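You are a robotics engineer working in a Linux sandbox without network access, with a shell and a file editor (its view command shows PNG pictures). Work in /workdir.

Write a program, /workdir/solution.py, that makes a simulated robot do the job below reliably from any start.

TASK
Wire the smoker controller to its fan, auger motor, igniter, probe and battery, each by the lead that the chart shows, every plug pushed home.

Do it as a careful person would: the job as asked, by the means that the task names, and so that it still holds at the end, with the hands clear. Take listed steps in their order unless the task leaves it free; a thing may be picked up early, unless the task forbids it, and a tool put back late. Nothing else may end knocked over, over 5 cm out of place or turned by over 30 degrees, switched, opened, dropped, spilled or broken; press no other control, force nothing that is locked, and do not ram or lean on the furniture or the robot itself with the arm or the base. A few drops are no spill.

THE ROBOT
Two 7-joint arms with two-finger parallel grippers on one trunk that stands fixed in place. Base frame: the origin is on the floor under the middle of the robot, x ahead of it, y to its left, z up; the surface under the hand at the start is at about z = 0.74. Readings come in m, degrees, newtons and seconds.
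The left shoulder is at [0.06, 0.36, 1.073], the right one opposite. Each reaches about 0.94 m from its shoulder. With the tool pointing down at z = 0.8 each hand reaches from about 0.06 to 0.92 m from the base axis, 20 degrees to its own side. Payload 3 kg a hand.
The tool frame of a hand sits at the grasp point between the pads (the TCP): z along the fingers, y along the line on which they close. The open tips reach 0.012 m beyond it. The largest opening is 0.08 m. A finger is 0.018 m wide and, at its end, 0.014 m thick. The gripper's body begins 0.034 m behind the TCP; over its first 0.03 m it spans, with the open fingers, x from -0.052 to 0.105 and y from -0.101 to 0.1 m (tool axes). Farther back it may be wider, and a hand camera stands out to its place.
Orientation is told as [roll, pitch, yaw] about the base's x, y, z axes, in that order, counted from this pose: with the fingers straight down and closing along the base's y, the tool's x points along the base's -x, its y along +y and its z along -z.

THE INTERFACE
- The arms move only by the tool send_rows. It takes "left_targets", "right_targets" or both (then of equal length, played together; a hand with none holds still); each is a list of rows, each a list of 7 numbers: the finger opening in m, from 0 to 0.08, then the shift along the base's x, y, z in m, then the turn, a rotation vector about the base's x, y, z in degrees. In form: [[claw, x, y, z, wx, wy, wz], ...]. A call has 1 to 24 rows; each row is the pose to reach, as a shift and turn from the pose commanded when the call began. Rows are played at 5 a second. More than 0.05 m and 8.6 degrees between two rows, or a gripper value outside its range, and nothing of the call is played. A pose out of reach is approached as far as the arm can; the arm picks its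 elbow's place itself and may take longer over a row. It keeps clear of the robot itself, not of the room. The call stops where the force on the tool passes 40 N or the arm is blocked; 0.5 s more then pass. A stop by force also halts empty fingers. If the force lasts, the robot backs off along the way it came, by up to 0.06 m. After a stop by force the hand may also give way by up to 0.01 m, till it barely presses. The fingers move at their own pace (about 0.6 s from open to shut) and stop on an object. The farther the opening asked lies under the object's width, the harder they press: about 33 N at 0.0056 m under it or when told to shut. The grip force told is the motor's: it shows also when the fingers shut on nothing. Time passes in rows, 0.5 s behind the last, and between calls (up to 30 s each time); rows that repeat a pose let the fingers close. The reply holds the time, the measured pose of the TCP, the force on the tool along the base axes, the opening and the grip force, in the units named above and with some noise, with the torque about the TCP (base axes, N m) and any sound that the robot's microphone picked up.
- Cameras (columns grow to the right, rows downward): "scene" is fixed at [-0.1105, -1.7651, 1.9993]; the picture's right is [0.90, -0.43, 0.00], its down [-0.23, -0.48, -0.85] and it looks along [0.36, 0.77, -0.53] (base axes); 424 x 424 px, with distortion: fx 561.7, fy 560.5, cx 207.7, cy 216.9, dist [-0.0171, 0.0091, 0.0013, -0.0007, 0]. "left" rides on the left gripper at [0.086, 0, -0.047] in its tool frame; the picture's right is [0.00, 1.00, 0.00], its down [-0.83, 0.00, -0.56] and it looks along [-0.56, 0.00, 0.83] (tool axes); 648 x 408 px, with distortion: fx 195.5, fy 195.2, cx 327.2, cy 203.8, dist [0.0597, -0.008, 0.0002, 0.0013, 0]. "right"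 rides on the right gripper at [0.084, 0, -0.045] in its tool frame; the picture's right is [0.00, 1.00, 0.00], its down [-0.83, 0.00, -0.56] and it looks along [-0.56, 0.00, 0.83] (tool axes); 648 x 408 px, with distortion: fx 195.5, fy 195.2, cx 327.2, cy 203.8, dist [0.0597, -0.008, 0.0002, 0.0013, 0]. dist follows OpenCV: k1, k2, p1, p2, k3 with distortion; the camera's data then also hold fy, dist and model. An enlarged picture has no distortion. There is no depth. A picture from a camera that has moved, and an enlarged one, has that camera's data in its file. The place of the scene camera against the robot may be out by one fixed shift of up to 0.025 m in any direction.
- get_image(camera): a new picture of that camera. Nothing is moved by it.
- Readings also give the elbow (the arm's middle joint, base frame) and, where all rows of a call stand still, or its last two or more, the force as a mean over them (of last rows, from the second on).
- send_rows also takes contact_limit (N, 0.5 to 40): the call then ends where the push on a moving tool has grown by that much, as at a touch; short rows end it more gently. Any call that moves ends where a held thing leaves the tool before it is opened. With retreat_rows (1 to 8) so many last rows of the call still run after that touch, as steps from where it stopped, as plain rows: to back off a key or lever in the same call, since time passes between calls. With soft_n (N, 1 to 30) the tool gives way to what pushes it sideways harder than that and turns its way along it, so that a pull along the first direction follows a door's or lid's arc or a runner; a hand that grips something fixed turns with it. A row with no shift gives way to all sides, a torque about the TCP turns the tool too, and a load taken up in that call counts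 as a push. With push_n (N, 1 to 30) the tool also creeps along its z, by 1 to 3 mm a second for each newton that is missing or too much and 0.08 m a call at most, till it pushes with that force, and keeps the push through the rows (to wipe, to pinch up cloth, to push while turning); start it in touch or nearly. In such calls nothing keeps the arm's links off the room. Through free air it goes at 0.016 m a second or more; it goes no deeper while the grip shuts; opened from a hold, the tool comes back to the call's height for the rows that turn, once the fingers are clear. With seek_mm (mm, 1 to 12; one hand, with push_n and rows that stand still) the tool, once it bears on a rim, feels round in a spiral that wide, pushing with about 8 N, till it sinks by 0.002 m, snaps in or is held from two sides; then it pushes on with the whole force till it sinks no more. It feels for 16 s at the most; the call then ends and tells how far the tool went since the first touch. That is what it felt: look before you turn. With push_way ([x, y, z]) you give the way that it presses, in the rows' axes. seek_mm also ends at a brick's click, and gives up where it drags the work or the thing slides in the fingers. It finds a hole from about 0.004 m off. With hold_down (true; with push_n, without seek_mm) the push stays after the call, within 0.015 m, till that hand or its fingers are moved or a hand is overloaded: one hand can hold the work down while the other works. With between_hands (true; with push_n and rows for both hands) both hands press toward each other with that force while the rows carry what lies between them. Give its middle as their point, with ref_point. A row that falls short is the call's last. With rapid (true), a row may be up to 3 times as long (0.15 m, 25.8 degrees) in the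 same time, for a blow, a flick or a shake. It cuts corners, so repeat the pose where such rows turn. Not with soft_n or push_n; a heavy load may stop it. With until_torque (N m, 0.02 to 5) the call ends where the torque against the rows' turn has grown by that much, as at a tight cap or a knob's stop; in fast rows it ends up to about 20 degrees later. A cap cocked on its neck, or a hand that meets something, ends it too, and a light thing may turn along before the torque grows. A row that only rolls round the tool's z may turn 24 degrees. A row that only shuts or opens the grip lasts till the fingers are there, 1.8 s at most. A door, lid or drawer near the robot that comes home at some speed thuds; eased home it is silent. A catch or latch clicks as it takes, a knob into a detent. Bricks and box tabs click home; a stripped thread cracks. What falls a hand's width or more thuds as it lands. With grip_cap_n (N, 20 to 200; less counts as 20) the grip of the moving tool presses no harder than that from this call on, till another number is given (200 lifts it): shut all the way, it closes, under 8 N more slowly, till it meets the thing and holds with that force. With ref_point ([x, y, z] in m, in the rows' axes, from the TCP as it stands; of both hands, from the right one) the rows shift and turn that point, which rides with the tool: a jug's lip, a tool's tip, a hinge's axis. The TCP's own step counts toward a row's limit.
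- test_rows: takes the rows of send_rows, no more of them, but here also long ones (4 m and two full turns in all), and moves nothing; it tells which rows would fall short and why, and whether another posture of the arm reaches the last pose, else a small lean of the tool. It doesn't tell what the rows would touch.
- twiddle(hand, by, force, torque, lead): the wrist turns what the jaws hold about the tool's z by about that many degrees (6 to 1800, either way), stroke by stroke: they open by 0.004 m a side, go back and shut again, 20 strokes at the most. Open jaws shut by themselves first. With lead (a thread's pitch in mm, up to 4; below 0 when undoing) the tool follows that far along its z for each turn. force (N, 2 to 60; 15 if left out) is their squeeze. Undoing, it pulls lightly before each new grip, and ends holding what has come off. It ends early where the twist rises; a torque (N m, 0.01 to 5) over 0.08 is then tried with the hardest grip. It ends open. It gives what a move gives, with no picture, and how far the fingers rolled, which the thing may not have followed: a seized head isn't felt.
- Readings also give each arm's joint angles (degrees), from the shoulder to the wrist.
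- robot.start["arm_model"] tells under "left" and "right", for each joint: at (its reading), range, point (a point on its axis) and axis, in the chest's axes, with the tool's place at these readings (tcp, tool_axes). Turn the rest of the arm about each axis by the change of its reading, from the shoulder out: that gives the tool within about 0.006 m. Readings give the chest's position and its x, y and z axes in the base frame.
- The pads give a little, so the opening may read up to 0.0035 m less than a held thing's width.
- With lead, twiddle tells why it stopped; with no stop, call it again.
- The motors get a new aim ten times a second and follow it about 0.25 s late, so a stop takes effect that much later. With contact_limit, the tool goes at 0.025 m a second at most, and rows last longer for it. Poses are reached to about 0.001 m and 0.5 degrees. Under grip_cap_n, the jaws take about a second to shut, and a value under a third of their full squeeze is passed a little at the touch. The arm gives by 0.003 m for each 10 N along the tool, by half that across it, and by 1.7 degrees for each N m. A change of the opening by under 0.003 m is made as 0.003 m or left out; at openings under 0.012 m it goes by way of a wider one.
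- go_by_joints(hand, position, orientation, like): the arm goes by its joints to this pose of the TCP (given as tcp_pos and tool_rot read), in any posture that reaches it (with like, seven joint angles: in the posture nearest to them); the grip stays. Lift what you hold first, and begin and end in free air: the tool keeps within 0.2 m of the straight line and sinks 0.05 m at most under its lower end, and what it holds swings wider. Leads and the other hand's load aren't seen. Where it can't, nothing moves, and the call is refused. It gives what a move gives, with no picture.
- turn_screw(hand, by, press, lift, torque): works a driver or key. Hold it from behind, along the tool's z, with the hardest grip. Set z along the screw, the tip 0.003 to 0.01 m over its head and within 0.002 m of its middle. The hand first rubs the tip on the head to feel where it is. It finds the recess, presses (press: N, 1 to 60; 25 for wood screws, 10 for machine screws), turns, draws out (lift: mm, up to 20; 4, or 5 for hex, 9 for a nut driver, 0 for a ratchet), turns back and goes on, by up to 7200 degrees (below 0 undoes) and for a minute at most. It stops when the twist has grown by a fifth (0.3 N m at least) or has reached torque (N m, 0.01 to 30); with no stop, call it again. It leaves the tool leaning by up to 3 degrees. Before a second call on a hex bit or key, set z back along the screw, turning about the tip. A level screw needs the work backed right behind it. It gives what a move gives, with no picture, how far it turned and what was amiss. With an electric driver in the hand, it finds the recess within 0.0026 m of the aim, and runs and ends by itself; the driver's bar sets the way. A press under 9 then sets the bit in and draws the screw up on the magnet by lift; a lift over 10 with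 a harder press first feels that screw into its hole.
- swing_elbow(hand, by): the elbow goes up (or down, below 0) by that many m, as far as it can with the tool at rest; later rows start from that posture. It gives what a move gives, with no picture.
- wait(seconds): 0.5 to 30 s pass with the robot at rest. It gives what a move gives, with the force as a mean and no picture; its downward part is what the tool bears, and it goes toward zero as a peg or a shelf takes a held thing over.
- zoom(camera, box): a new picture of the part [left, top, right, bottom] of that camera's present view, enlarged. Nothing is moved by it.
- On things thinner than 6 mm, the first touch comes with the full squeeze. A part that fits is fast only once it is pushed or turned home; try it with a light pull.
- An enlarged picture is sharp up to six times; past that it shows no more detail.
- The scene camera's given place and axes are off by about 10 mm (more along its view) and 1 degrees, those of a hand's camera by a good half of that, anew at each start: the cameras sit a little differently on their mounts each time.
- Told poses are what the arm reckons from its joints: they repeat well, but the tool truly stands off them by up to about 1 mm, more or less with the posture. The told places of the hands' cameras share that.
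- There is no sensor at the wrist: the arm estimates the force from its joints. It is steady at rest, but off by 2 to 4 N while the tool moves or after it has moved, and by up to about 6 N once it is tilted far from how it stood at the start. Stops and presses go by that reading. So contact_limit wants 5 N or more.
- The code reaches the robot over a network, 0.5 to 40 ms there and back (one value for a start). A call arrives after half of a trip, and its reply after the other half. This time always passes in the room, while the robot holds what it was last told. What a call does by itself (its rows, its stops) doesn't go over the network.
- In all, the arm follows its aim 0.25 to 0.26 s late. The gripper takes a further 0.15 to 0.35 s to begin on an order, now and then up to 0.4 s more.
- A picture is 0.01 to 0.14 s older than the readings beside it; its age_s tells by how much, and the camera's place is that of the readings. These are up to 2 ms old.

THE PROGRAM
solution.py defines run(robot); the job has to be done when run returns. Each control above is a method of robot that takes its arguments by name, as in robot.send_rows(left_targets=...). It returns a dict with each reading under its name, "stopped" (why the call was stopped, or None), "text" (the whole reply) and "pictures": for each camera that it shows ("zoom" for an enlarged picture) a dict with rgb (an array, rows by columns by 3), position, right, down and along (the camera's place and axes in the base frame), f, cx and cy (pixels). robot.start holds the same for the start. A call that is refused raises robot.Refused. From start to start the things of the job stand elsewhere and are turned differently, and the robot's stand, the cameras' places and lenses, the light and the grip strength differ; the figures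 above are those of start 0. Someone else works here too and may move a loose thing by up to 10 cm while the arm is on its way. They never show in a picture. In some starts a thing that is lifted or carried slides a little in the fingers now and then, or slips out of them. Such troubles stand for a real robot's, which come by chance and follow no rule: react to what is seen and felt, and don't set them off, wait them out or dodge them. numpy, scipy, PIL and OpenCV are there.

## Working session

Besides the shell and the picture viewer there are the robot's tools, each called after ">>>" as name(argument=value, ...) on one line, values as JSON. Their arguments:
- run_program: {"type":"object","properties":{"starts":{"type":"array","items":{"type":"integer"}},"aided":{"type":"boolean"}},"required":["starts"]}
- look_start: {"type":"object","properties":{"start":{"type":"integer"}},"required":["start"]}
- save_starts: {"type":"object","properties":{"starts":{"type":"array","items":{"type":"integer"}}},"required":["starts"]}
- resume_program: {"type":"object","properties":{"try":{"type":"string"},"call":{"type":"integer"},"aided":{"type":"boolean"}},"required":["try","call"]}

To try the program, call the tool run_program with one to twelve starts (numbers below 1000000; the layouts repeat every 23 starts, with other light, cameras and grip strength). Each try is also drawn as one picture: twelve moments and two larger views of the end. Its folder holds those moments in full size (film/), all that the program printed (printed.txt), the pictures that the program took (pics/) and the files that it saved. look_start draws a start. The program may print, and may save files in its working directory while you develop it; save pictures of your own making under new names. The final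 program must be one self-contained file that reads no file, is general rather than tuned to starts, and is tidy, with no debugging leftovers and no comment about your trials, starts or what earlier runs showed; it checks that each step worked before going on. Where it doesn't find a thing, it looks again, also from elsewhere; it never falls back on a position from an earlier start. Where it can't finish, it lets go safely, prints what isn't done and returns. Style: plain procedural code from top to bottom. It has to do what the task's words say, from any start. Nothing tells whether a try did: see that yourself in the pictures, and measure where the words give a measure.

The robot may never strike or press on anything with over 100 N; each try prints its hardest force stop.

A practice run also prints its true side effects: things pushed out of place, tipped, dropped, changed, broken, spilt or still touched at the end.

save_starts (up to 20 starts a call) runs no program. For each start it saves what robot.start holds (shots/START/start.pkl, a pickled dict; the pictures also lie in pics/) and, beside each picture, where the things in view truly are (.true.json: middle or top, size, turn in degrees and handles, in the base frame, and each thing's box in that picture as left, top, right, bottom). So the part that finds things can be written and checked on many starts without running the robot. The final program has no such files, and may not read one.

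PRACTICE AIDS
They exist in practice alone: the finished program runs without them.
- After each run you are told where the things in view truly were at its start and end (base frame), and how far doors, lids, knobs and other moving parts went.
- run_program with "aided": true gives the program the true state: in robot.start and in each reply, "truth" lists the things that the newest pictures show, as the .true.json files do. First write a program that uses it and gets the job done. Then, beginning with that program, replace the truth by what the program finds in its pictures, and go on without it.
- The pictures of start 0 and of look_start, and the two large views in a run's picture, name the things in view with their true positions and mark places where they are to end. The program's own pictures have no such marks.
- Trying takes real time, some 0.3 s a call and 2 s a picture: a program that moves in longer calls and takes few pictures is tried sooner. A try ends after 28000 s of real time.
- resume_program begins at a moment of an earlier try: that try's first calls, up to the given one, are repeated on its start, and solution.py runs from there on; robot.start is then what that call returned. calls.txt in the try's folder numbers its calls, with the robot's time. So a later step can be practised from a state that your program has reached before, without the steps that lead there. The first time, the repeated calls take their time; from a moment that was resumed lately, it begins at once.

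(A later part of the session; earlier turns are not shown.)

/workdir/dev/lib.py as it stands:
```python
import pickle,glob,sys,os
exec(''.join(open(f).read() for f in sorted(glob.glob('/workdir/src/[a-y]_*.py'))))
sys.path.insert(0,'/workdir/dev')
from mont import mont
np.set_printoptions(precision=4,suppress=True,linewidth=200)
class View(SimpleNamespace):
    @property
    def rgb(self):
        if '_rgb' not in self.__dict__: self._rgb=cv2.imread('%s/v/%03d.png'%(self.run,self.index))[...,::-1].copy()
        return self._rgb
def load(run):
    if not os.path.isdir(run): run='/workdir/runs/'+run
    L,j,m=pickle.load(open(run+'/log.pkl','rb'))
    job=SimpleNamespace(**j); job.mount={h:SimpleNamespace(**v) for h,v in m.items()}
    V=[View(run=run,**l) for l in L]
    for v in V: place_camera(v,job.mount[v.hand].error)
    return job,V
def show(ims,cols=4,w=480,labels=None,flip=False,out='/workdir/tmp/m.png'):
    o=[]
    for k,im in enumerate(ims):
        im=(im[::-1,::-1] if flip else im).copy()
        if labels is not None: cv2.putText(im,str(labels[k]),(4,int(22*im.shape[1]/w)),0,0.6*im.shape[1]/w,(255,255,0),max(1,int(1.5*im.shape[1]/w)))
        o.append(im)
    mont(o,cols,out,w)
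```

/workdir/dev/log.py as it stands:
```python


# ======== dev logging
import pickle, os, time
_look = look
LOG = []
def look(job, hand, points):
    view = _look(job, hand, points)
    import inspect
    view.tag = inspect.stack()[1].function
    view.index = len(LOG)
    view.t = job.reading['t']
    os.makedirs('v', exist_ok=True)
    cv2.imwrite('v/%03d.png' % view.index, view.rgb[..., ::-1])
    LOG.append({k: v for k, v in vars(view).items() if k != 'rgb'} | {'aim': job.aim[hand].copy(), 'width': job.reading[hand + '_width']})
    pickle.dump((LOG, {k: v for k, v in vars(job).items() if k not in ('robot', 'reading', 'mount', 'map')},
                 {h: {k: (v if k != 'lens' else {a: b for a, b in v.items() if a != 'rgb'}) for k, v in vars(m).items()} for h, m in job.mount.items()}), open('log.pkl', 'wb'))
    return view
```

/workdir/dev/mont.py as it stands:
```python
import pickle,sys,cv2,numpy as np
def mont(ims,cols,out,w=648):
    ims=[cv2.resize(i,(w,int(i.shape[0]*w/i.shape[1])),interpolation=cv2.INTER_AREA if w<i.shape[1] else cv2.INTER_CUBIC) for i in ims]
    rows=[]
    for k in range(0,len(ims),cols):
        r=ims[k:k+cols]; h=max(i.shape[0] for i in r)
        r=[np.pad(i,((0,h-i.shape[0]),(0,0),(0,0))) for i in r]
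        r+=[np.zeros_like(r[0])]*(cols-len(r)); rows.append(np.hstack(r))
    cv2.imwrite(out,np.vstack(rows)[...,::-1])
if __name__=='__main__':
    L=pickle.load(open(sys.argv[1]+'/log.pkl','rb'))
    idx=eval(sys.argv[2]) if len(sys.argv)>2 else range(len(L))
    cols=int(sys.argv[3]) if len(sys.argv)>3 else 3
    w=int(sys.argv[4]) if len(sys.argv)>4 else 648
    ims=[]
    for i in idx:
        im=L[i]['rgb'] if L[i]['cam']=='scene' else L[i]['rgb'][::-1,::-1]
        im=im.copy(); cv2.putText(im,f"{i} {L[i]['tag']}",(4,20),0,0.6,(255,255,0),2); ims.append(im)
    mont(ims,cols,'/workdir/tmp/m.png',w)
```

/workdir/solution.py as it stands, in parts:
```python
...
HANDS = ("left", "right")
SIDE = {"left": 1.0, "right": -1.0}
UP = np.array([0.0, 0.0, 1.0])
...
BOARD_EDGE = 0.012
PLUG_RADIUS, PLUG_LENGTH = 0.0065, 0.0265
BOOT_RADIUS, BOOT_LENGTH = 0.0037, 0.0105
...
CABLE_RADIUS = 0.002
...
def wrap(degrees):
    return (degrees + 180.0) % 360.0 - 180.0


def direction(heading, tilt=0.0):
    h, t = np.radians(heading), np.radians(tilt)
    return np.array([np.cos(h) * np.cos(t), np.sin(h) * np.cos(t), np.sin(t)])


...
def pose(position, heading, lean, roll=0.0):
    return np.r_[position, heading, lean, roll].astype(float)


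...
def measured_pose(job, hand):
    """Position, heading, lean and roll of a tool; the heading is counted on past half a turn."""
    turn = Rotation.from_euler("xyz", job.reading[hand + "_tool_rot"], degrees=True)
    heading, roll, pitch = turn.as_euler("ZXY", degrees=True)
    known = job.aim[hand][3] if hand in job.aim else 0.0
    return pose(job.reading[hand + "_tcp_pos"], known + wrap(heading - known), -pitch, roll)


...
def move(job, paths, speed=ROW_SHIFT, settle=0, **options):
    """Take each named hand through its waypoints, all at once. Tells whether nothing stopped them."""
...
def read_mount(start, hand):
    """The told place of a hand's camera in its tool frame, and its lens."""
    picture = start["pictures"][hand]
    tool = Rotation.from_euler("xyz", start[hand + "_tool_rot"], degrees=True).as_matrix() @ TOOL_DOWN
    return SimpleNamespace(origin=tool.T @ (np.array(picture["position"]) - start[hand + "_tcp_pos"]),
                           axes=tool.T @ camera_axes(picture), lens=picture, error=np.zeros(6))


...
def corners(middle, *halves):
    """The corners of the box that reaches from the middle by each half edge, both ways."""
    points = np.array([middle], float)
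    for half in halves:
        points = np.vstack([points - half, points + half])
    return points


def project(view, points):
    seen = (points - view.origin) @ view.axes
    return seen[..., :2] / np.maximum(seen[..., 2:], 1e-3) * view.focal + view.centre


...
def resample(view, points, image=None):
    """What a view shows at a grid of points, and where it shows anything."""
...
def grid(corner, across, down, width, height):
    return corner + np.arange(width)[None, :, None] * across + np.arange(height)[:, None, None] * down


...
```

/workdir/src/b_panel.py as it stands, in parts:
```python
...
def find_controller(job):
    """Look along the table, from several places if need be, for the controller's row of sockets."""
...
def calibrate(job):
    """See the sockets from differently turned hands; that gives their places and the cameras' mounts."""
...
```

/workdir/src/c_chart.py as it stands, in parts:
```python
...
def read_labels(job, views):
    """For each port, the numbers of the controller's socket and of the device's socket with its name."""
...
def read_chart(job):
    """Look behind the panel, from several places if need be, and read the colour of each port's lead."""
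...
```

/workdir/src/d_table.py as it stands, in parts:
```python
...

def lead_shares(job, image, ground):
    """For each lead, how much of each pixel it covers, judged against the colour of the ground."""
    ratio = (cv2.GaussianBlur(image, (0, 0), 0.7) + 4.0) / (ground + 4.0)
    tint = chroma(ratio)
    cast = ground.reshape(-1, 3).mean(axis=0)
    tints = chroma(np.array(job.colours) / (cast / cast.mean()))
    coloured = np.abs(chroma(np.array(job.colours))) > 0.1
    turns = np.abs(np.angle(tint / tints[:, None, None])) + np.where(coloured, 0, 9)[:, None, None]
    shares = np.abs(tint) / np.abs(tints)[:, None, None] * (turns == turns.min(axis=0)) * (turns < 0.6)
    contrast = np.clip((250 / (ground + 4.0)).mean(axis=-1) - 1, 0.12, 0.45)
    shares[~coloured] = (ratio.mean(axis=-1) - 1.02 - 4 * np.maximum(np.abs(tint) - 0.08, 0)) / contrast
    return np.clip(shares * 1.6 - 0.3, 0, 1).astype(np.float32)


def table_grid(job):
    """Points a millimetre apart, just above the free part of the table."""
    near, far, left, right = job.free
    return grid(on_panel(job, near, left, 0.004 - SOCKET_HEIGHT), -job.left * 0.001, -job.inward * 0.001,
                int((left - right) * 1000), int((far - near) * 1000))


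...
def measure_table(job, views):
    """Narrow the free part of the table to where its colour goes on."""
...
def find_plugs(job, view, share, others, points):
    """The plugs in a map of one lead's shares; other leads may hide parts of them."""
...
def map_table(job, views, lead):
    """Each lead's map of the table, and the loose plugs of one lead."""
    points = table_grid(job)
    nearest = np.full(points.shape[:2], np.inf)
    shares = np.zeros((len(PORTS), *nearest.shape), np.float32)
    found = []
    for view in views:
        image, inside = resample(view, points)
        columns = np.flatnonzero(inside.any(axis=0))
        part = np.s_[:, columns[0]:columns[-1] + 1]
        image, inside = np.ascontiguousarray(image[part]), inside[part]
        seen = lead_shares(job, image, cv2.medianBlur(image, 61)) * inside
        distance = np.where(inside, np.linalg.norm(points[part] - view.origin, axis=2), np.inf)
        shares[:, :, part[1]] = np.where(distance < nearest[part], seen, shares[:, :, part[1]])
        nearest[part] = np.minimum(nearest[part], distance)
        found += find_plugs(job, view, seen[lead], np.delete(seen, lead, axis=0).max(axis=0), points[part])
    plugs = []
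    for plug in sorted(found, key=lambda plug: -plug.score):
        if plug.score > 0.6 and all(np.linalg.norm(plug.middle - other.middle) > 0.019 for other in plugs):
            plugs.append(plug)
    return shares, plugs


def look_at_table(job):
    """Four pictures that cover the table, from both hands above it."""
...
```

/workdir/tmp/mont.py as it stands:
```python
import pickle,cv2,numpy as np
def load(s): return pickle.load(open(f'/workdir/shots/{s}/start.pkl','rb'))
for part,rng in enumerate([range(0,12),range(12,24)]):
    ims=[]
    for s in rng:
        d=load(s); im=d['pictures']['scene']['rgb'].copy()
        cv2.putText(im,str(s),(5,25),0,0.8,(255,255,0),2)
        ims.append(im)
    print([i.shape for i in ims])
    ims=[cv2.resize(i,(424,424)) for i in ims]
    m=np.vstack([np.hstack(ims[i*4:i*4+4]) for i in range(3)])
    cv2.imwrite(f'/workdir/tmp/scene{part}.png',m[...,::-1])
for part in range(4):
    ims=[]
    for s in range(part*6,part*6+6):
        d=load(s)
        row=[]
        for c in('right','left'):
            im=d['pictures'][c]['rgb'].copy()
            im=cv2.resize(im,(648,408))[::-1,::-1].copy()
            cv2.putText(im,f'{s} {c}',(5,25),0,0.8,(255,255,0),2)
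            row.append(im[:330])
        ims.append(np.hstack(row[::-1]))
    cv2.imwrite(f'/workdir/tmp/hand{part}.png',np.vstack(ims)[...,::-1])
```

```bash
cd /workdir
cat > src/e_plug.py <<'E'
# ---------------------------------------------------------------- a plug from close by

def plug_cover(view, values, pixels, blur):
    """How much a plug (middle, heading, tilt) would cover each pixel of a view; blur is in pixels."""
    axis = direction(*values[3:])
    aside = direction(values[3] + 90)
    angles = np.linspace(0, 2 * np.pi, 24, endpoint=False)
    rim = np.outer(np.cos(angles), aside) + np.outer(np.sin(angles), np.cross(axis, aside))
    way = np.diff(project(view, values[:3] + np.outer([0, 0.01], axis)), axis=0)[0]
    angles = angles + np.arctan2(way[1], way[0])
    normals = np.array([np.cos(angles), np.sin(angles)])
    heights = pixels @ normals
    half, end = PLUG_LENGTH / 2, -PLUG_LENGTH / 2 - BOOT_LENGTH
    depth = -np.inf
    for part in (((half, PLUG_RADIUS), (-half, PLUG_RADIUS)), ((-half, BOOT_RADIUS), (end, CABLE_RADIUS + 0.0006)),
                 ((end, CABLE_RADIUS), (end - 0.006, CABLE_RADIUS))):
        outline = project(view, np.vstack([values[:3] + axis * along + rim * radius for along, radius in part]))
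        depth = np.maximum(depth, ((outline @ normals).max(axis=0) - heights).min(axis=1))
    return 0.5 + 0.5 * np.tanh(depth / blur)


def plug_patch(job, view, lead, middle):
    """Pixels around a plug, half a millimetre apart, with the lead's share of each and the other leads'."""
    step = 0.0005 * view.focal / np.linalg.norm(middle - view.origin)
    pixels = (project(view, middle) + step * np.moveaxis(np.mgrid[-80:81, -80:81], 0, -1)).astype(np.float32)
    image = cv2.remap(view.rgb, pixels[..., 0], pixels[..., 1], cv2.INTER_LINEAR, borderMode=cv2.BORDER_REPLICATE)
    shares = lead_shares(job, image, np.median(image, axis=(0, 1), keepdims=True))
    return SimpleNamespace(view=view, step=step, pixels=pixels.reshape(-1, 2), own=shares[lead],
                           others=np.delete(shares, lead, axis=0).max(axis=0))


def fit_plug(job, views, lead, plug):
    """The plug's place and direction that fit its outline in the views best, with a score up to one."""
    patches = [plug_patch(job, view, lead, plug.middle) for view in views]
    start = values = np.r_[plug.middle, plug.heading, plug.tilt]
    spread = np.array([0.01, 0.01, 0.005, 30, 12])
    for blur in (4.0, 1.2):
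        samples = []
        for patch in patches:
            near = plug_cover(patch.view, values, patch.pixels, 2 * blur * patch.step + 3 * patch.step) > 0.1
            chosen = np.flatnonzero(near)[::5 if blur > 2 else 2]
            own, others = (cv2.GaussianBlur(image, (0, 0), 0.8 * blur).ravel()[chosen] for image in (patch.own, patch.others))
            samples.append((patch.view, patch.pixels[chosen], blur * patch.step, own, np.clip(1 - 1.5 * others, 0, 1)))

        def misses(values):
            return np.concatenate([(plug_cover(view, values, pixels, width) - own) * weight
                                   for view, pixels, width, own, weight in samples] + [(values - start) / spread])

        values = least_squares(misses, values, x_scale=spread, loss="soft_l1", f_scale=0.5, max_nfev=15, xtol=1e-4).x
    scores = [1 - (np.abs(plug_cover(view, values, pixels, width) - own) * weight).sum()
              / (2 * plug_cover(view, values, pixels, width).sum() + 1) for view, pixels, width, own, weight in samples]
    return SimpleNamespace(middle=values[:3], heading=values[3], tilt=values[4], score=min(scores))


def plug_near(job, view, lead, plug):
    """The lead's plug that a close view shows nearest to where one was seen before, or None."""
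    points = grid(np.r_[plug.middle[:2], job.table + 0.004] + (job.left + job.inward) * 0.06,
                  -job.left * 0.001, -job.inward * 0.001, 121, 121)
    image = resample(view, points)[0]
    shares = lead_shares(job, image, np.median(image, axis=(0, 1), keepdims=True))
    found = [other for other in find_plugs(job, view, shares[lead], np.delete(shares, lead, axis=0).max(axis=0), points)
             if other.score > 0.55 and np.linalg.norm((other.middle - plug.middle)[:2]) < 0.016]
    return max(found, key=lambda other: other.score, default=None)


E
cat > dev/x7.py <<'E'
def snap(job,name,box=(60,60,360,360)):
    p=job.robot.zoom(camera='scene',box=list(box))['pictures']['zoom']
    job.n=getattr(job,'n',0)+1
    cv2.imwrite('s%02d_%s.png'%(job.n,name),np.asarray(p['rgb'])[...,::-1])
LEAN=22
def rd(job,h,tag):
    r=job.reading
    print(tag,'t%.1f'%r['t'],'dpos',np.round((measured_pose(job,h)-job.aim[h])*[1000,1000,1000,1,1,1],1),'F',r[h+'_wrist_force'],'w',r[h+'_width'],r['stopped'],job.heard[-1:])
def park(job,h): return pose([0.55,0.55*SIDE[h],1.05],0,0)
def pick(job,h,lead,plug):
    o=HANDS[h=='left']; head=wrap(plug.heading); way=direction(head)
    job.opening[h]=0.03
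    p=plug.middle-way*0.007; p[2]=job.table+0.15
    move(job,{h:[pose(p,head,-5)],o:[park(job,o)]},settle=1)
    box=lambda q:corners(q.middle,job.left*0.045,job.inward*0.045)
    v1=look(job,h,box(plug))
    q=plug_near(job,v1,lead,plug); print('survey',plug,'\nnear',q)
    q=fit_plug(job,[v1],lead,q); print('fit1',q)
    head=head+wrap(q.heading-head); way=direction(head)
    p=q.middle-way*0.007; p[2]=job.table+0.06
    move(job,{h:[pose(p,head,LEAN)]},settle=1)
    v2=look(job,h,corners(q.middle,job.left*0.03,job.inward*0.03,UP*0.02))
    q=fit_plug(job,[v1,v2],lead,q); print('fit2',q,'table',job.table)
    head=head+wrap(q.heading-head); way=direction(head)
    p=q.middle-way*0.007; p[2]=job.table+0.0140
    job.opening[h]=0.026
    move(job,{h:[pose(p+UP*0.015,head,LEAN),pose(p+UP*0.004,head,LEAN),pose(p,head,LEAN)]},settle=1); rd(job,h,'down')
    job.opening[h]=0.0
    move(job,{h:[job.aim[h]]},settle=1); rd(job,h,'shut')
    move(job,{h:[pose(p+UP*0.05,head,LEAN)]},settle=1); rd(job,h,'lift')
    held(job,h)
def held(job,h):
    now=measured_pose(job,h)
    return look(job,h,corners(now[:3]-UP*0.004,direction(now[3]+90)*0.03,UP*0.024))
def run(robot):
    np.set_printoptions(precision=4,suppress=True,linewidth=200)
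    job = SimpleNamespace(robot=robot, reading=robot.start, heard=[], aim={}, opening={hand: 0.08 for hand in HANDS},
                          mount={hand: read_mount(robot.start, hand) for hand in HANDS})
    job.aim = {hand: measured_pose(job, hand) for hand in HANDS}
    find_controller(job)
    job.ports=read_labels(job,calibrate(job)); job.colours=read_chart(job); print(job.ports,np.round(job.colours,2))
    job.free=(BOARD_EDGE,0.34,0.7,-0.7)
    views=look_at_table(job); measure_table(job,views)
    sh,plugs=map_table(job,views,0)
    h='right'
    pick(job,h,0,max(plugs,key=lambda p:p.middle[0]))
    a=job.aim[h].copy()
    for z in (0.2,0.35,0.48):
        a[2]=job.table+z; move(job,{h:[a.copy()]}); rd(job,h,'up'); snap(job,'up%.2f'%z)
    move(job,{h:[pose([0.62,0.1,job.table+0.48],90,LEAN)]},settle=2); rd(job,h,'over'); snap(job,'over')
    move(job,{h:[pose([0.62,0.1,job.table+0.40],90,LEAN)]}); snap(job,'touch')
    move(job,{h:[pose([0.62,0.1,job.table+0.40],-90,LEAN)]}); snap(job,'turn')
    move(job,{h:[pose([0.62,-0.08,job.table+0.2],-90,LEAN)]}); snap(job,'lay')
    move(job,{h:[pose([0.62,-0.26,job.table+0.018],-90,LEAN)]},settle=1); snap(job,'laid'); rd(job,h,'laid'); held(job,h)
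    job.opening[h]=0.026; move(job,{h:[job.aim[h]]}); move(job,{h:[job.aim[h]+[0,0,0.14,0,0,0]]})
    views=look_at_table(job); sh,plugs=map_table(job,views,4); print(plugs)
    # cable grasp at the white lead's bend
    P=table_grid(job); m=cv2.blur(sh[4],(3,3))>0.6; pts=P[m]; pts=pts[np.linalg.norm(pts-plugs[0].middle,axis=1)<0.26]; far=pts[pts[:,1]<pts[:,1].min()+0.003].mean(axis=0); print('apex',far)
    job.opening[h]=0.03; p=far.copy(); p[2]=job.table+0.15
    move(job,{h:[pose(p,0,LEAN)],'left':[park(job,'left')]}); p[2]=job.table+0.0135
    move(job,{h:[pose(p+UP*0.015,0,LEAN),pose(p+UP*0.004,0,LEAN),pose(p,0,LEAN)]},settle=1); rd(job,h,'down'); held(job,h)
    job.opening[h]=0.0; move(job,{h:[job.aim[h]]},settle=1); rd(job,h,'shut')
    move(job,{h:[pose(p+UP*0.05+[-0.02,0,0],0,LEAN)]}); held(job,h); rd(job,h,'lift')
    move(job,{h:[pose([0.62,p[1],job.table+0.15],0,LEAN)]}); snap(job,'c1')
    move(job,{h:[pose([0.6,-0.3,job.table+0.27],0,LEAN)]},settle=1); snap(job,'c2'); rd(job,h,'up')
    move(job,{h:[pose([0.6,-0.3,job.table+0.21],0,LEAN),pose([0.6,-0.5,job.table+0.02],0,LEAN)]},settle=1); snap(job,'c3')
    job.opening[h]=0.026; move(job,{h:[job.aim[h]]}); move(job,{h:[job.aim[h]+[0,0,0.14,0,0,0]]})
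    views=look_at_table(job); sh,plugs=map_table(job,views,3)
    h='left'
    pick(job,h,3,min(plugs,key=lambda p:p.middle[0]))
    move(job,{h:[pose([0.62,0.2,job.table+0.1],0,LEAN)]}); snap(job,'d1')
    s=job.sockets[2]
    move(job,{h:[pose([0.62,s[1],job.table+0.1],0,LEAN)]}); snap(job,'d2')
    for out,up in ((0.05,-0.012),(0.05,0.0085),(0.036,0.0085)):
        move(job,{h:[pose(s-job.inward*out+UP*up,job.ahead,LEAN)]},settle=1); held(job,h)
    snap(job,'d3')
    move(job,{h:[pose(s-job.inward*0.016+UP*0.0085,job.ahead,LEAN)]},speed=0.004,settle=1); rd(job,h,'in'); held(job,h)
    job.opening[h]=0.024; move(job,{h:[job.aim[h]]}); move(job,{h:[job.aim[h]+[-0.02,0,0.05,0,0,0],job.aim[h]+[-0.04,0,0.12,0,0,0]]})
    views=look_at_table(job); snap(job,'end')
E
cat > dev/mk.sh <<'E'
#!/bin/bash
# usage: mk.sh [experiment file]  -> solution.py with dev logging
cd /workdir
if [ -n "$1" ]; then cat src/[a-y]_*.py dev/log.py $1 > solution.py; else cat src/[a-z]_*.py dev/log.py dev/trace.py > solution.py; fi
python3 -m py_compile solution.py && echo built
E
chmod +x dev/mk.sh; dev/mk.sh dev/x7.py
```

```text
built
```

>>> run_program(starts=[0])

```text
start 0: the program ran to its end; ended at 100 s after 116 calls; force stops 1, the hardest at 112 N; side effects: none; picture: runs/011_start0/film.png
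truly, at the start (base frame, m): orange lead middle [0.634, -0.281, 0.745]; orange plug middle [0.575, -0.388, 0.746], turned 162.0 degrees; orange plug middle [0.616, -0.395, 0.746], turned 156.0 degrees; red lead middle [0.538, 0.132, 0.743]; red plug middle [0.575, 0.245, 0.746], turned -29.0 degrees; red plug middle [0.615, 0.226, 0.747], turned -45.0 degrees; purple lead middle [0.686, -0.377, 0.744]; purple plug middle [0.69, -0.493, 0.746], turned 11.0 degrees; purple plug middle [0.733, -0.491, 0.746], turned 14.0 degrees; green lead middle [0.632, 0.239, 0.742]; green plug middle [0.667, 0.354, 0.746], turned 14.0 degrees; green plug middle [0.706, 0.334, 0.746], turned 57.0 degrees; white lead middle [0.747, -0.172, 0.742]; white plug middle [0.714, -0.057, 0.746], turned 59.0 degrees; white plug middle [0.757, -0.053, 0.746], turned 26.0 degrees
truly, at the end (base frame, m): orange lead middle [0.58, -0.122, 0.745]; orange plug middle [0.633, 0.013, 0.747], turned -19.0 degrees; orange plug middle [0.624, -0.257, 0.748], turned -38.0 degrees; red lead middle [0.576, 0.112, 0.744]; red plug middle [0.573, 0.235, 0.747], turned -10.0 degrees; red plug middle [0.617, 0.221, 0.747], turned -10.0 degrees; purple lead middle [0.61, -0.386, 0.744]; purple plug middle [0.695, -0.465, 0.747], turned -135.0 degrees; purple plug middle [0.707, -0.449, 0.748], turned -13.0 degrees; green lead middle [0.649, 0.033, 0.763]; green plug middle [0.775, -0.05, 0.786], turned -139.0 degrees; green plug middle [0.718, 0.161, 0.747], turned 133.0 degrees; white lead middle [0.747, -0.172, 0.742]; white plug middle [0.714, -0.057, 0.746], turned 59.0 degrees; white plug middle [0.757, -0.053, 0.746], turned 26.0 degrees; wiring chart middle [1.07, -0.134, 0.873], turned -86.0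 degrees
16504307), score=np.float64(0.9406797007993445)) table 0.7394906632166168
down t28.6 dpos [0.6 0.1 1.1 0.2 0.  0. ] F [1.0, -0.2, 4.2] w 0.026 None []
shut t29.9 dpos [ 0.1 -0.3  1.2  0.2  0.   0. ] F [0.3, -2.3, 4.7] w 0.0117 None []
lift t31.0 dpos [-0.1  0.  -0.3  0.2  0.   0. ] F [1.0, -1.6, 2.3] w 0.0117 None []
up t32.1 dpos [ 0.2 -0.1 -0.6  0.1  0.  -0.1] F [1.0, -1.5, 0.3] w 0.0117 None []
up t33.6 dpos [-0.3 -0.2  0.   0.2  0.1  0. ] F [0.7, -0.6, 2.0] w 0.0117 None []
up t34.8 dpos [-0.2  0.3  0.4  0.2  0.   0. ] F [0.9, -1.2, 1.6] w 0.0117 None []
over t41.4 dpos [ 0.4 -0.   0.3 -0.1 -0.1  0.2] F [-0.6, -1.4, -0.2] w 0.012 None []
laid t52.4 dpos [-1.1 -1.8 -0.7 19.5  0.  -0.2] F [0.4, 0.1, 0.0] w 0.0117 None []
[namespace(middle=array([ 0.7596, -0.0501,  0.746 ]), heading=np.float64(95.88465956229334), tilt=0.0, score=np.float64(0.9970138478737618)), namespace(middle=array([ 0.7159, -0.052 ,  0.746 ]), heading=np.float64(95.88465956229334), tilt=0.0, score=np.float64(0.9894211375942603))]
apex [ 0.7583 -0.2574  0.7435]
down t63.1 dpos [0. 0. 0. 0. 0. 0.] F [-1.2, 0.6, -0.8] w 0.0299 stopped in row 5 (right hand): the force on the tool passed its limit at 112 N (the readings are from after the stop); the commanded pose is now the measured one []
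shut t64.5 dpos [-0.2 -0.3 -0.2  0.   0.   0. ] F [-1.6, 0.2, -0.8] w 0.0 None []
lift t65.7 dpos [-0.5  0.6  0.2  0.1 -0.1 -0.2] F [-1.7, -0.1, -1.0] w 0.0 None []
up t68.4 dpos [-0.2  0.5  0.1  0.1 -0.2 -0.2] F [-1.3, 0.1, -0.4] w 0.0 None []
survey namespace(middle=array([0.6681, 0.3579, 0.746 ]), heading=np.float64(59.884659562293336), tilt=0.0, score=np.float64(0.9882746020188702)) 
near namespace(middle=array([0.6685, 0.3569, 0.746 ]), heading=np.float64(59.884659562293336), tilt=0.0, score=np.float64(0.996723222961793))
fit1 namespace(middle=array([0.6678, 0.357 , 0.7407]), heading=np.float64(62.58540324991481), tilt=np.float64(8.95685199735074), score=np.float64(0.9642182907351763))
fit2 namespace(middle=array([0.6674, 0.3562, 0.7431]), heading=np.float64(62.245528872426675), tilt=np.float64(15.302483521762374), score=np.float64(0.8882991863601705)) table 0.7394906632166168
down t82.5 dpos [0.2 0.3 1.  0.2 0.1 0. ] F [1.9, 2.8, 3.2] w 0.0267 None []
shut t83.8 dpos [-0.1  0.   1.  -0.3  0.1  0. ] F [1.9, 1.3, 4.3] w 0.0117 None []
lift t84.9 dpos [-0.2  0.   0.3 -0.3  0.1  0. ] F [0.2, -0.3, -0.2] w 0.0117 None []
in t93.8 dpos [-4.   1.1  0.3  0.2  0.6  0. ] F [-15.7, 6.8, 3.2] w 0.0115 None []
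```

```bash
cd /workdir; head -c 1500 runs/011_start0/printed.txt; python3 - <<'E'
exec(open('/workdir/dev/lib.py').read())
F=sorted(glob.glob('/workdir/runs/011_start0/s[0-9]*.png'))
show([cv2.imread(f)[40:380,...,::-1] if 0 else cv2.imread(f)[...,::-1] for f in F],cols=5,w=380,labels=[os.path.basename(f)[4:-4] for f in F])
job,V=load('011_start0')
C=[v for v in V if v.tag in('held','pick')]
for v in C: print(v.index,v.tag,v.aim)
show([v.rgb for v in C],cols=4,w=420,flip=True,labels=[v.index for v in C],out='/workdir/tmp/m2.png')
E
```

```text
[[0, 5], [1, 6], [3, 7], [2, 8], [4, 9]] [[1.03 0.56 0.25]
 [0.88 0.29 0.28]
 [0.58 0.36 0.85]
 [0.3  0.7  0.42]
 [1.14 1.16 1.21]]
survey namespace(middle=array([ 0.617 , -0.3947,  0.746 ]), heading=np.float64(-114.11534043770666), tilt=0.0, score=np.float64(1.0000000000000007)) 
near namespace(middle=array([ 0.6155, -0.3947,  0.746 ]), heading=np.float64(-114.11534043770666), tilt=0.0, score=np.float64(0.9999375378549628))
fit1 namespace(middle=array([ 0.6156, -0.3944,  0.7458]), heading=np.float64(-113.38630448900888), tilt=np.float64(9.605090516658136), score=np.float64(0.9600984436687074))
fit2 namespace(middle=array([ 0.6159, -0.3938,  0.7492]), heading=np.float64(-113.36353012481355), tilt=np.float64(26.29074716504307), score=np.float64(0.9406797007993445)) table 0.7394906632166168
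down t28.6 dpos [0.6 0.1 1.1 0.2 0.  0. ] F [1.0, -0.2, 4.2] w 0.026 None []
shut t29.9 dpos [ 0.1 -0.3  1.2  0.2  0.   0. ] F [0.3, -2.3, 4.7] w 0.0117 None []
lift t31.0 dpos [-0.1  0.  -0.3  0.2  0.   0. ] F [1.0, -1.6, 2.3] w 0.0117 None []
up t32.1 dpos [ 0.2 -0.1 -0.6  0.1  0.  -0.1] F [1.0, -1.5, 0.3] w 0.0117 None []
up t33.6 dpos [-0.3 -0.2  0.   0.2  0.1  0. ] F [0.7, -0.6, 2.0] w 0.0117 None []
up t34.8 dpos [-0.2  0.3  0.4  0.2  0.   0. ] F [0.9, -1.2, 1.6] w 0.0117 None []
over t41.4 dpos [ 0.4 -0.   0.3 -0.1 -0.1  0.2] F [-0.6, -1.4, -0.2] w 0.012 None []
laid t52.4 dpos [-1.1 -1.8 -0.7 19.5  0.  -0.2] F [0.4, 0.1, 0.0] w 0.0117 None []
[namespace(middle=array([ 0.7596, -0.050126 pick [   0.6199   -0.3884    0.8895 -114.1153   -5.        0.    ]
27 pick [   0.6183   -0.388     0.7995 -113.3863   22.        0.    ]
28 held [   0.6187   -0.3873    0.8035 -113.3635   22.        0.    ]
29 held [  0.62    -0.26     0.7575 -90.      22.       0.    ]
34 held [ 0.758  -0.2589  0.7737 19.5625 22.     -0.0927]
35 held [ 0.7383 -0.2574  0.803   0.     22.     -0.    ]
40 pick [ 0.6646  0.3518  0.8895 59.8847 -5.      0.    ]
41 pick [ 0.6646  0.3507  0.7995 62.5854 22.      0.    ]
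42 held [ 0.6641  0.35    0.8035 62.2455 22.      0.    ]
43 held [ 0.7403 -0.0499  0.7737 -0.1153 22.      0.    ]
44 held [ 0.7403 -0.0499  0.7942 -0.1153 22.      0.    ]
45 held [ 0.7543 -0.0499  0.7942 -0.1153 22.      0.    ]
46 held [ 0.7743 -0.0499  0.7942 -0.1153 22.      0.    ]
```

View /workdir/tmp/m.png

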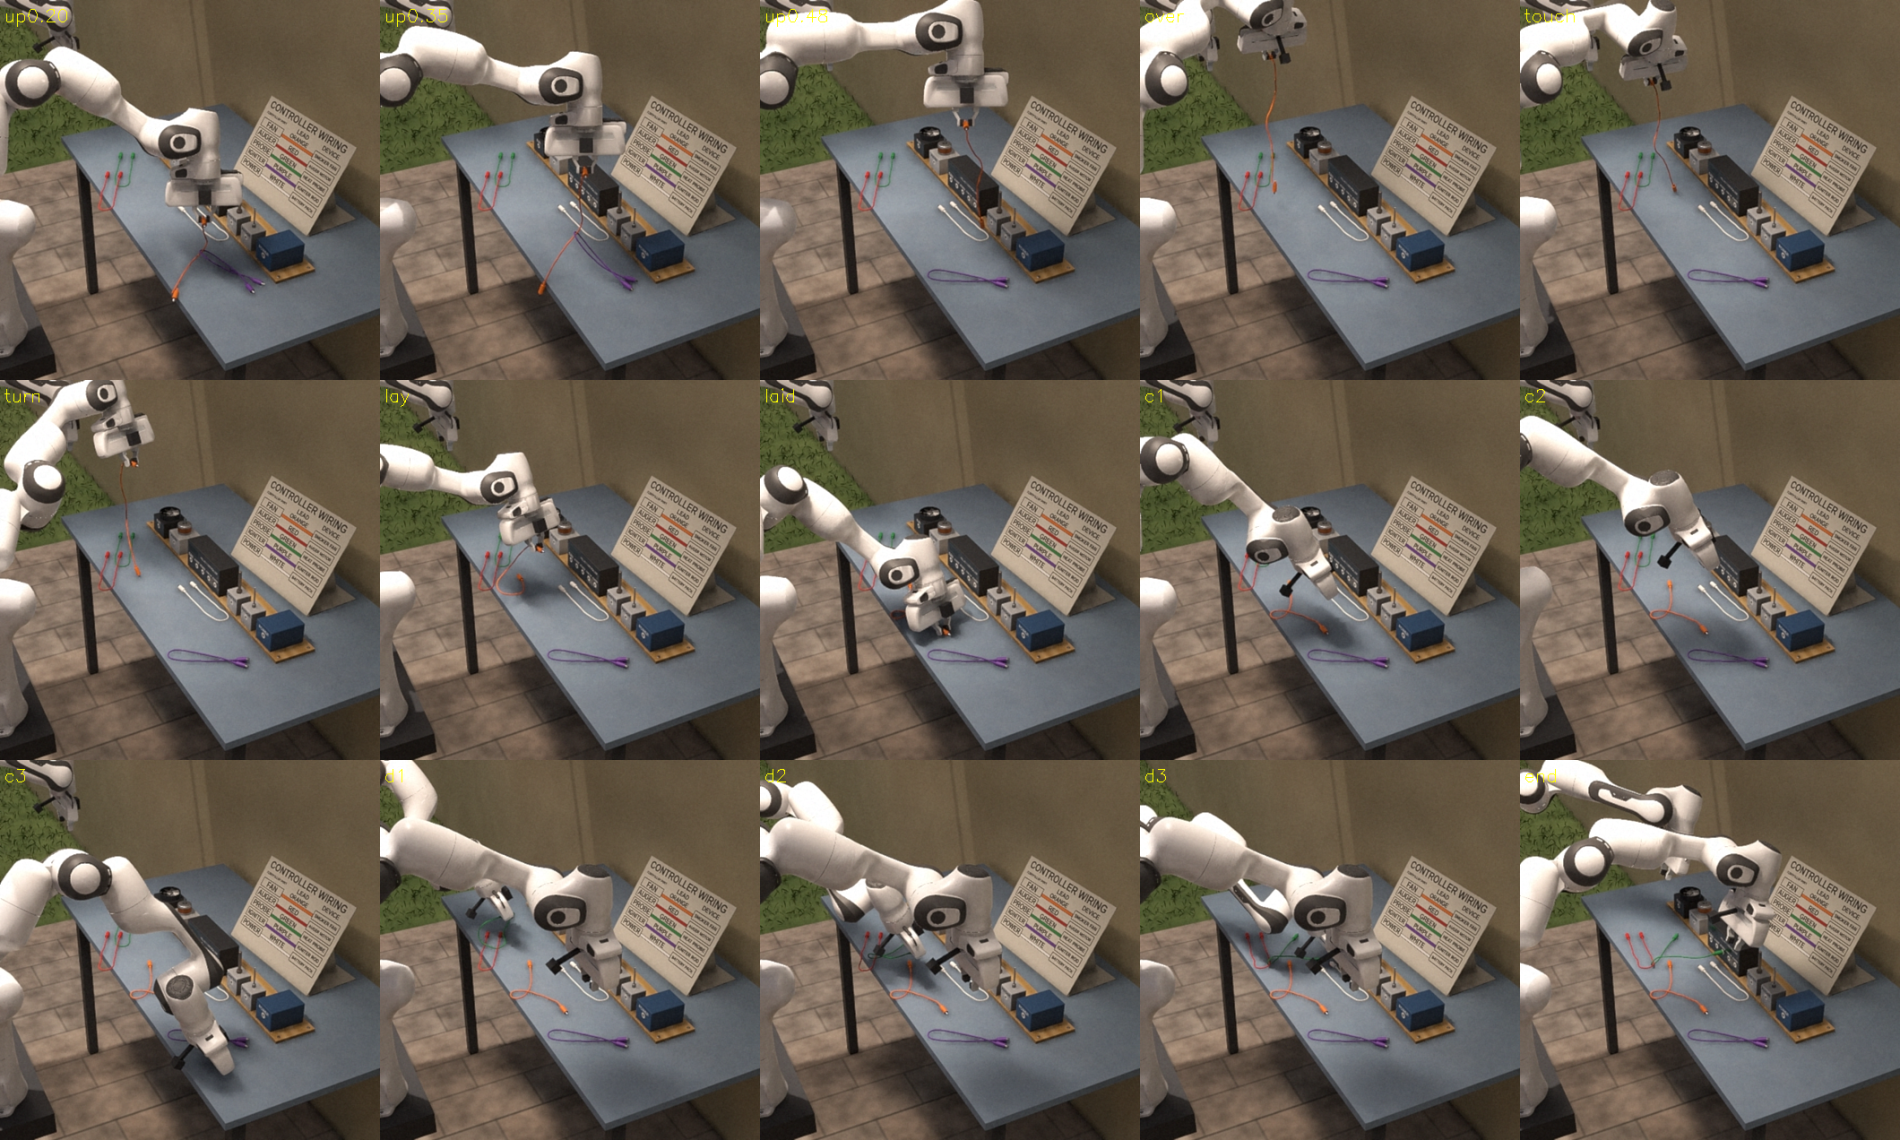

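View /workdir/tmp/m2.png

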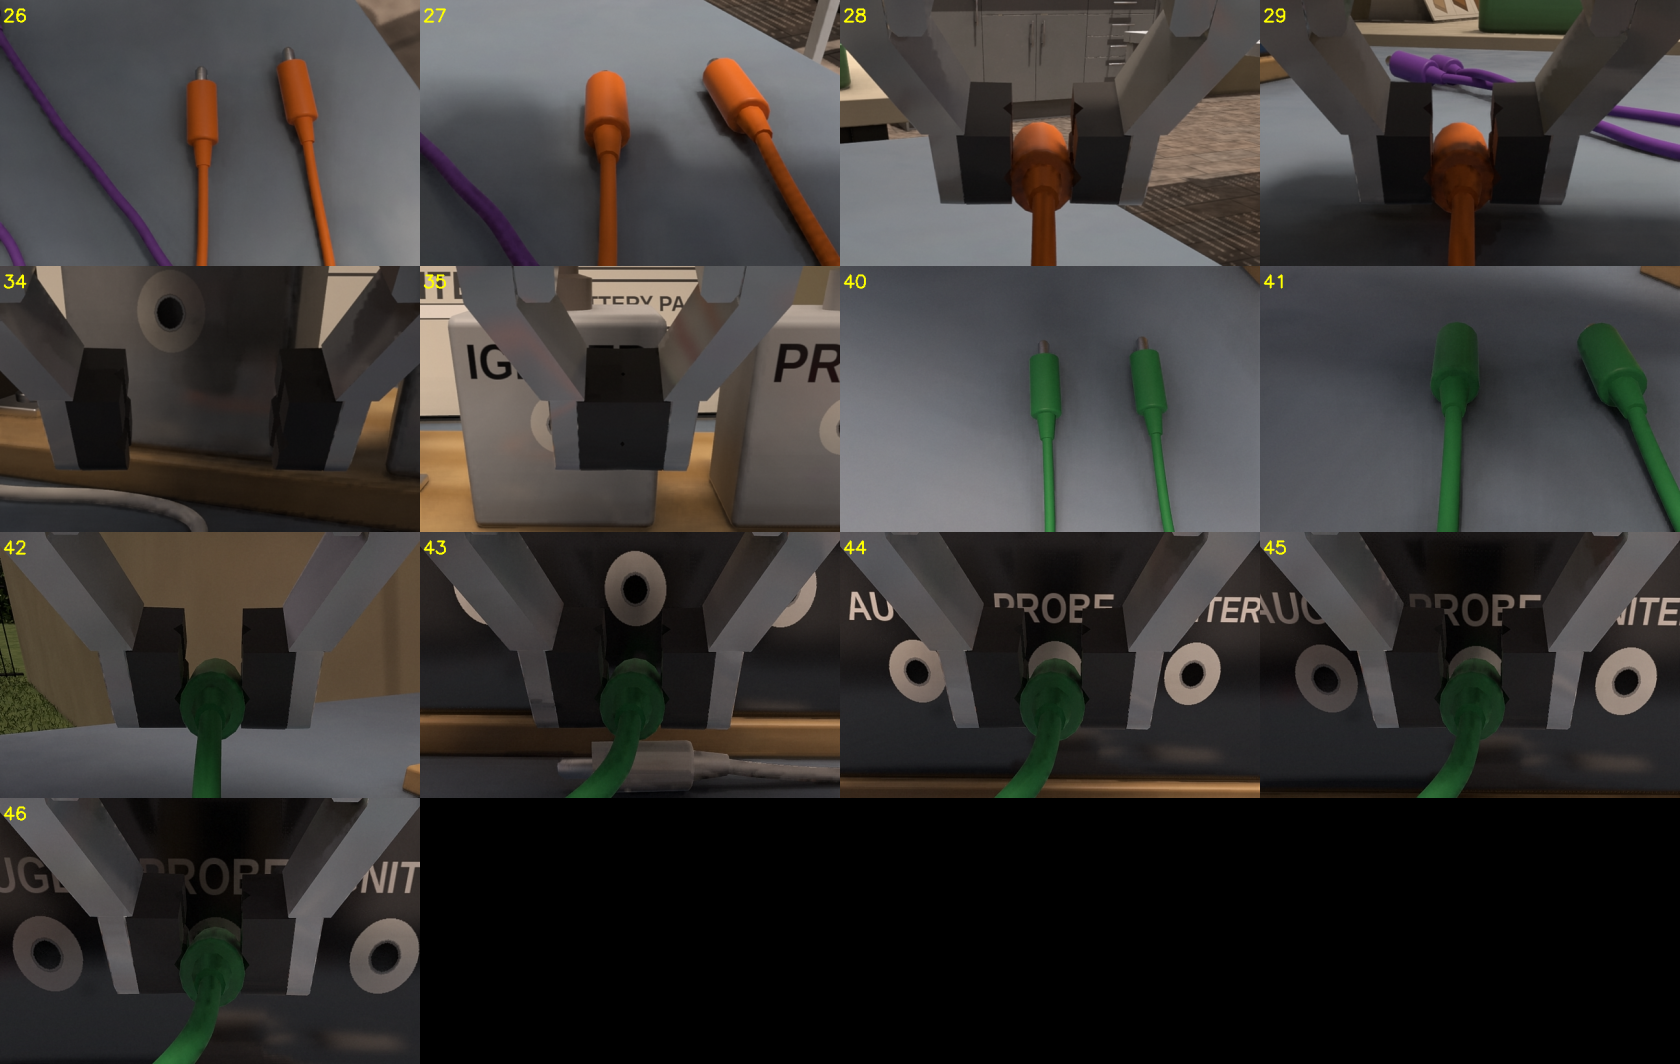

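```bash
cd /workdir
cat > tmp/t12.py <<'E'
exec(open('/workdir/dev/lib.py').read())
job,V=load('011_start0')
def overlay(v,vals,lead,mid,share=False):
    p=plug_patch(job,v,lead,mid)
    px=p.pixels.reshape(161,161,2)
    im=cv2.remap(v.rgb,px[...,0],px[...,1],cv2.INTER_LINEAR) if not share else np.repeat(np.uint8(p.own*255)[...,None],3,2)
    im=cv2.resize(im[30:131,30:131],None,fx=4,fy=4,interpolation=cv2.INTER_CUBIC)
    c=cv2.resize(plug_cover(v,vals,p.pixels,p.step).reshape(161,161)[30:131,30:131],None,fx=4,fy=4)
    cs,_=cv2.findContours(np.uint8(c>0.5),cv2.RETR_LIST,cv2.CHAIN_APPROX_NONE); cv2.drawContours(im,cs,-1,(0,255,255),1)
    return im.transpose(1,0,2)[::-1,::-1]
if __name__=='__main__':
  ims=[]
  for idx,lead,m,h in (((26,27),0,[0.6156,-0.3944,0.746],-113.4),((40,41),3,[0.6678,0.357,0.746],62.4)):
    p=SimpleNamespace(middle=np.array(m),heading=h,tilt=0.)
    q=fit_plug(job,[V[i] for i in idx],lead,p); print(q)
    for i in idx:
        ims+=[overlay(V[i],np.r_[m,h,0],lead,p.middle),overlay(V[i],np.r_[q.middle,q.heading,q.tilt],lead,p.middle,True)]
  show(ims,cols=4,w=400)
E
python3 tmp/t12.py
```

```text
namespace(middle=array([ 0.616 , -0.3936,  0.7495]), heading=np.float64(-113.21419436962015), tilt=np.float64(29.48304195754138), score=np.float64(0.9516515848607038))
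namespace(middle=array([0.6672, 0.3559, 0.7439]), heading=np.float64(62.31823995333808), tilt=np.float64(9.991618995665315), score=np.float64(0.9124107423844167))
```

View /workdir/tmp/m.png

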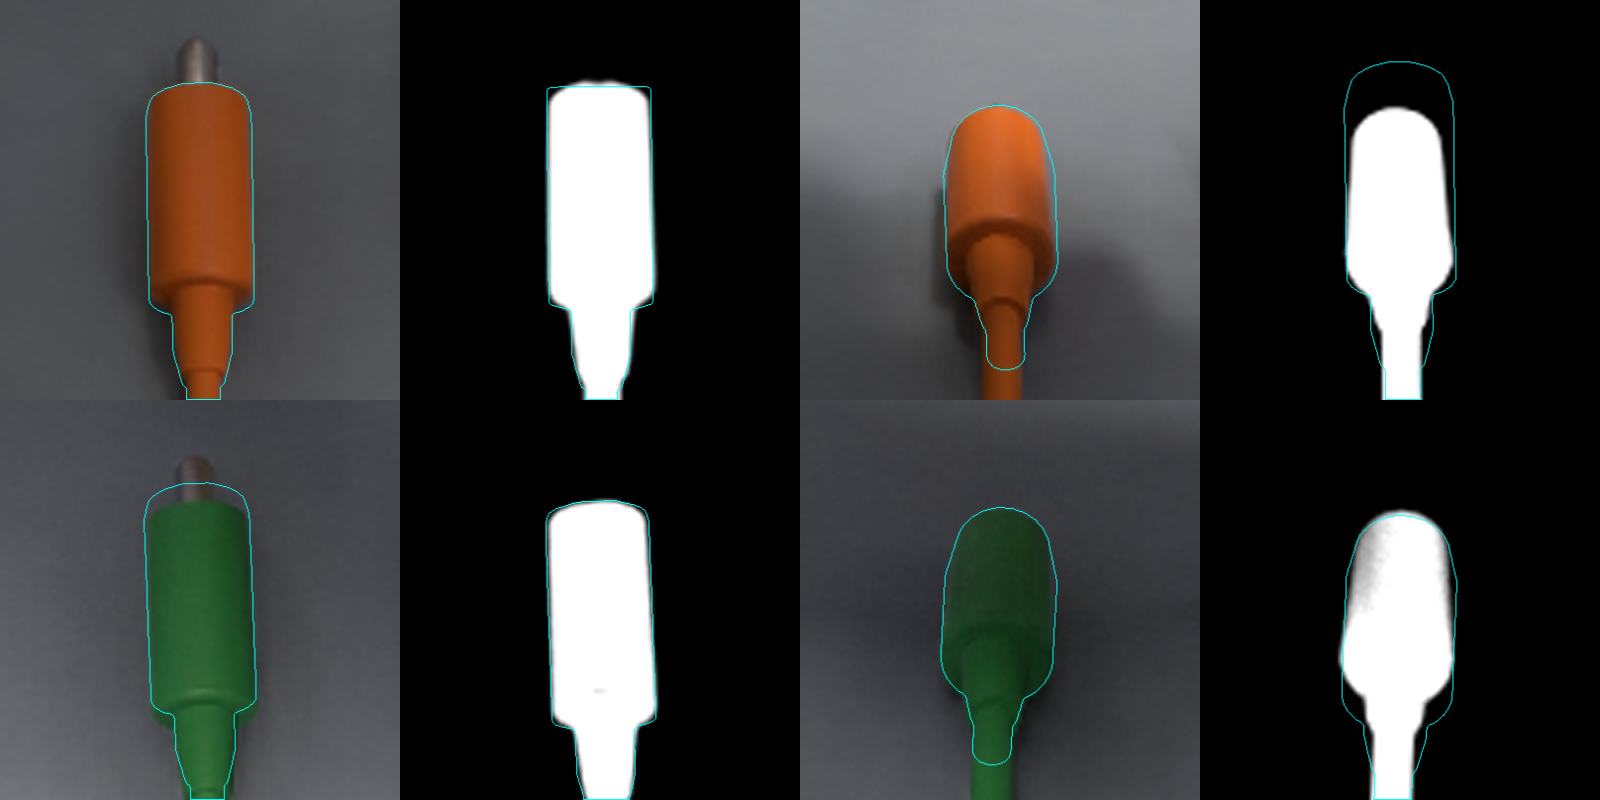

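```bash
cd /workdir; cat > tmp/t13.py <<'E'
exec(open('/workdir/dev/lib.py').read())
job,V=load('011_start0')
p=plug_patch(job,V[27],0,np.array([0.6156,-0.3944,0.746])); print('share of patch masked as other leads:',(p.others>0.6).mean())
E
python3 tmp/t13.py
python3 - <<'E'
s=open('/workdir/src/d_table.py').read()
s=s.replace('''def lead_shares(job, image, ground):
    """For each lead, how much of each pixel it covers, judged against the colour of the ground."""
''','''def ground_of(image, window):
    """A picture without the things in it that are much narrower than the window."""
    small = cv2.resize(image, None, fx=1 / 3, fy=1 / 3, interpolation=cv2.INTER_AREA)
    return cv2.resize(cv2.medianBlur(small, window // 6 * 2 + 1), image.shape[1::-1])


def lead_shares(job, image, ground):
    """For each lead, how much of each pixel it covers, judged against the colour of the ground."""
''')
s=s.replace("cv2.medianBlur(image, 61)","ground_of(image, 60)")
open('/workdir/src/d_table.py','w').write(s)
s=open('/workdir/src/e_plug.py').read()
s=s.replace("angles = angles + np.arctan2(way[1], way[0])","angles = angles + 0.35 * np.sin(2 * angles) + np.arctan2(way[1], way[0])")
s=s.replace("np.linspace(0, 2 * np.pi, 24, endpoint=False)","np.linspace(0, 2 * np.pi, 32, endpoint=False)")
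s=s.replace("""    shares = lead_shares(job, image, np.median(image, axis=(0, 1), keepdims=True))
    return""","""    shares = lead_shares(job, image, ground_of(image, 100))
    return""")
s=s.replace("lead_shares(job, image, np.median(image, axis=(0, 1), keepdims=True))","lead_shares(job, image, ground_of(image, 60))")
s=s.replace("np.clip(1 - 1.5 * others, 0, 1)","1 - 0.6 * others")
open('/workdir/src/e_plug.py','w').write(s)
E
time python3 tmp/t12.py
```

```text
share of patch masked as other leads: 0.41159677481578644
namespace(middle=array([ 0.615 , -0.3958,  0.7429]), heading=np.float64(-113.39377796792085), tilt=np.float64(12.310412993989981), score=np.float64(0.9323015458495019))
namespace(middle=array([0.667 , 0.3555, 0.7443]), heading=np.float64(62.371897426309125), tilt=np.float64(9.993045562930547), score=np.float64(0.9256930951994319))
real	0m0.892s
user	0m1.545s
sys	0m0.108s
```

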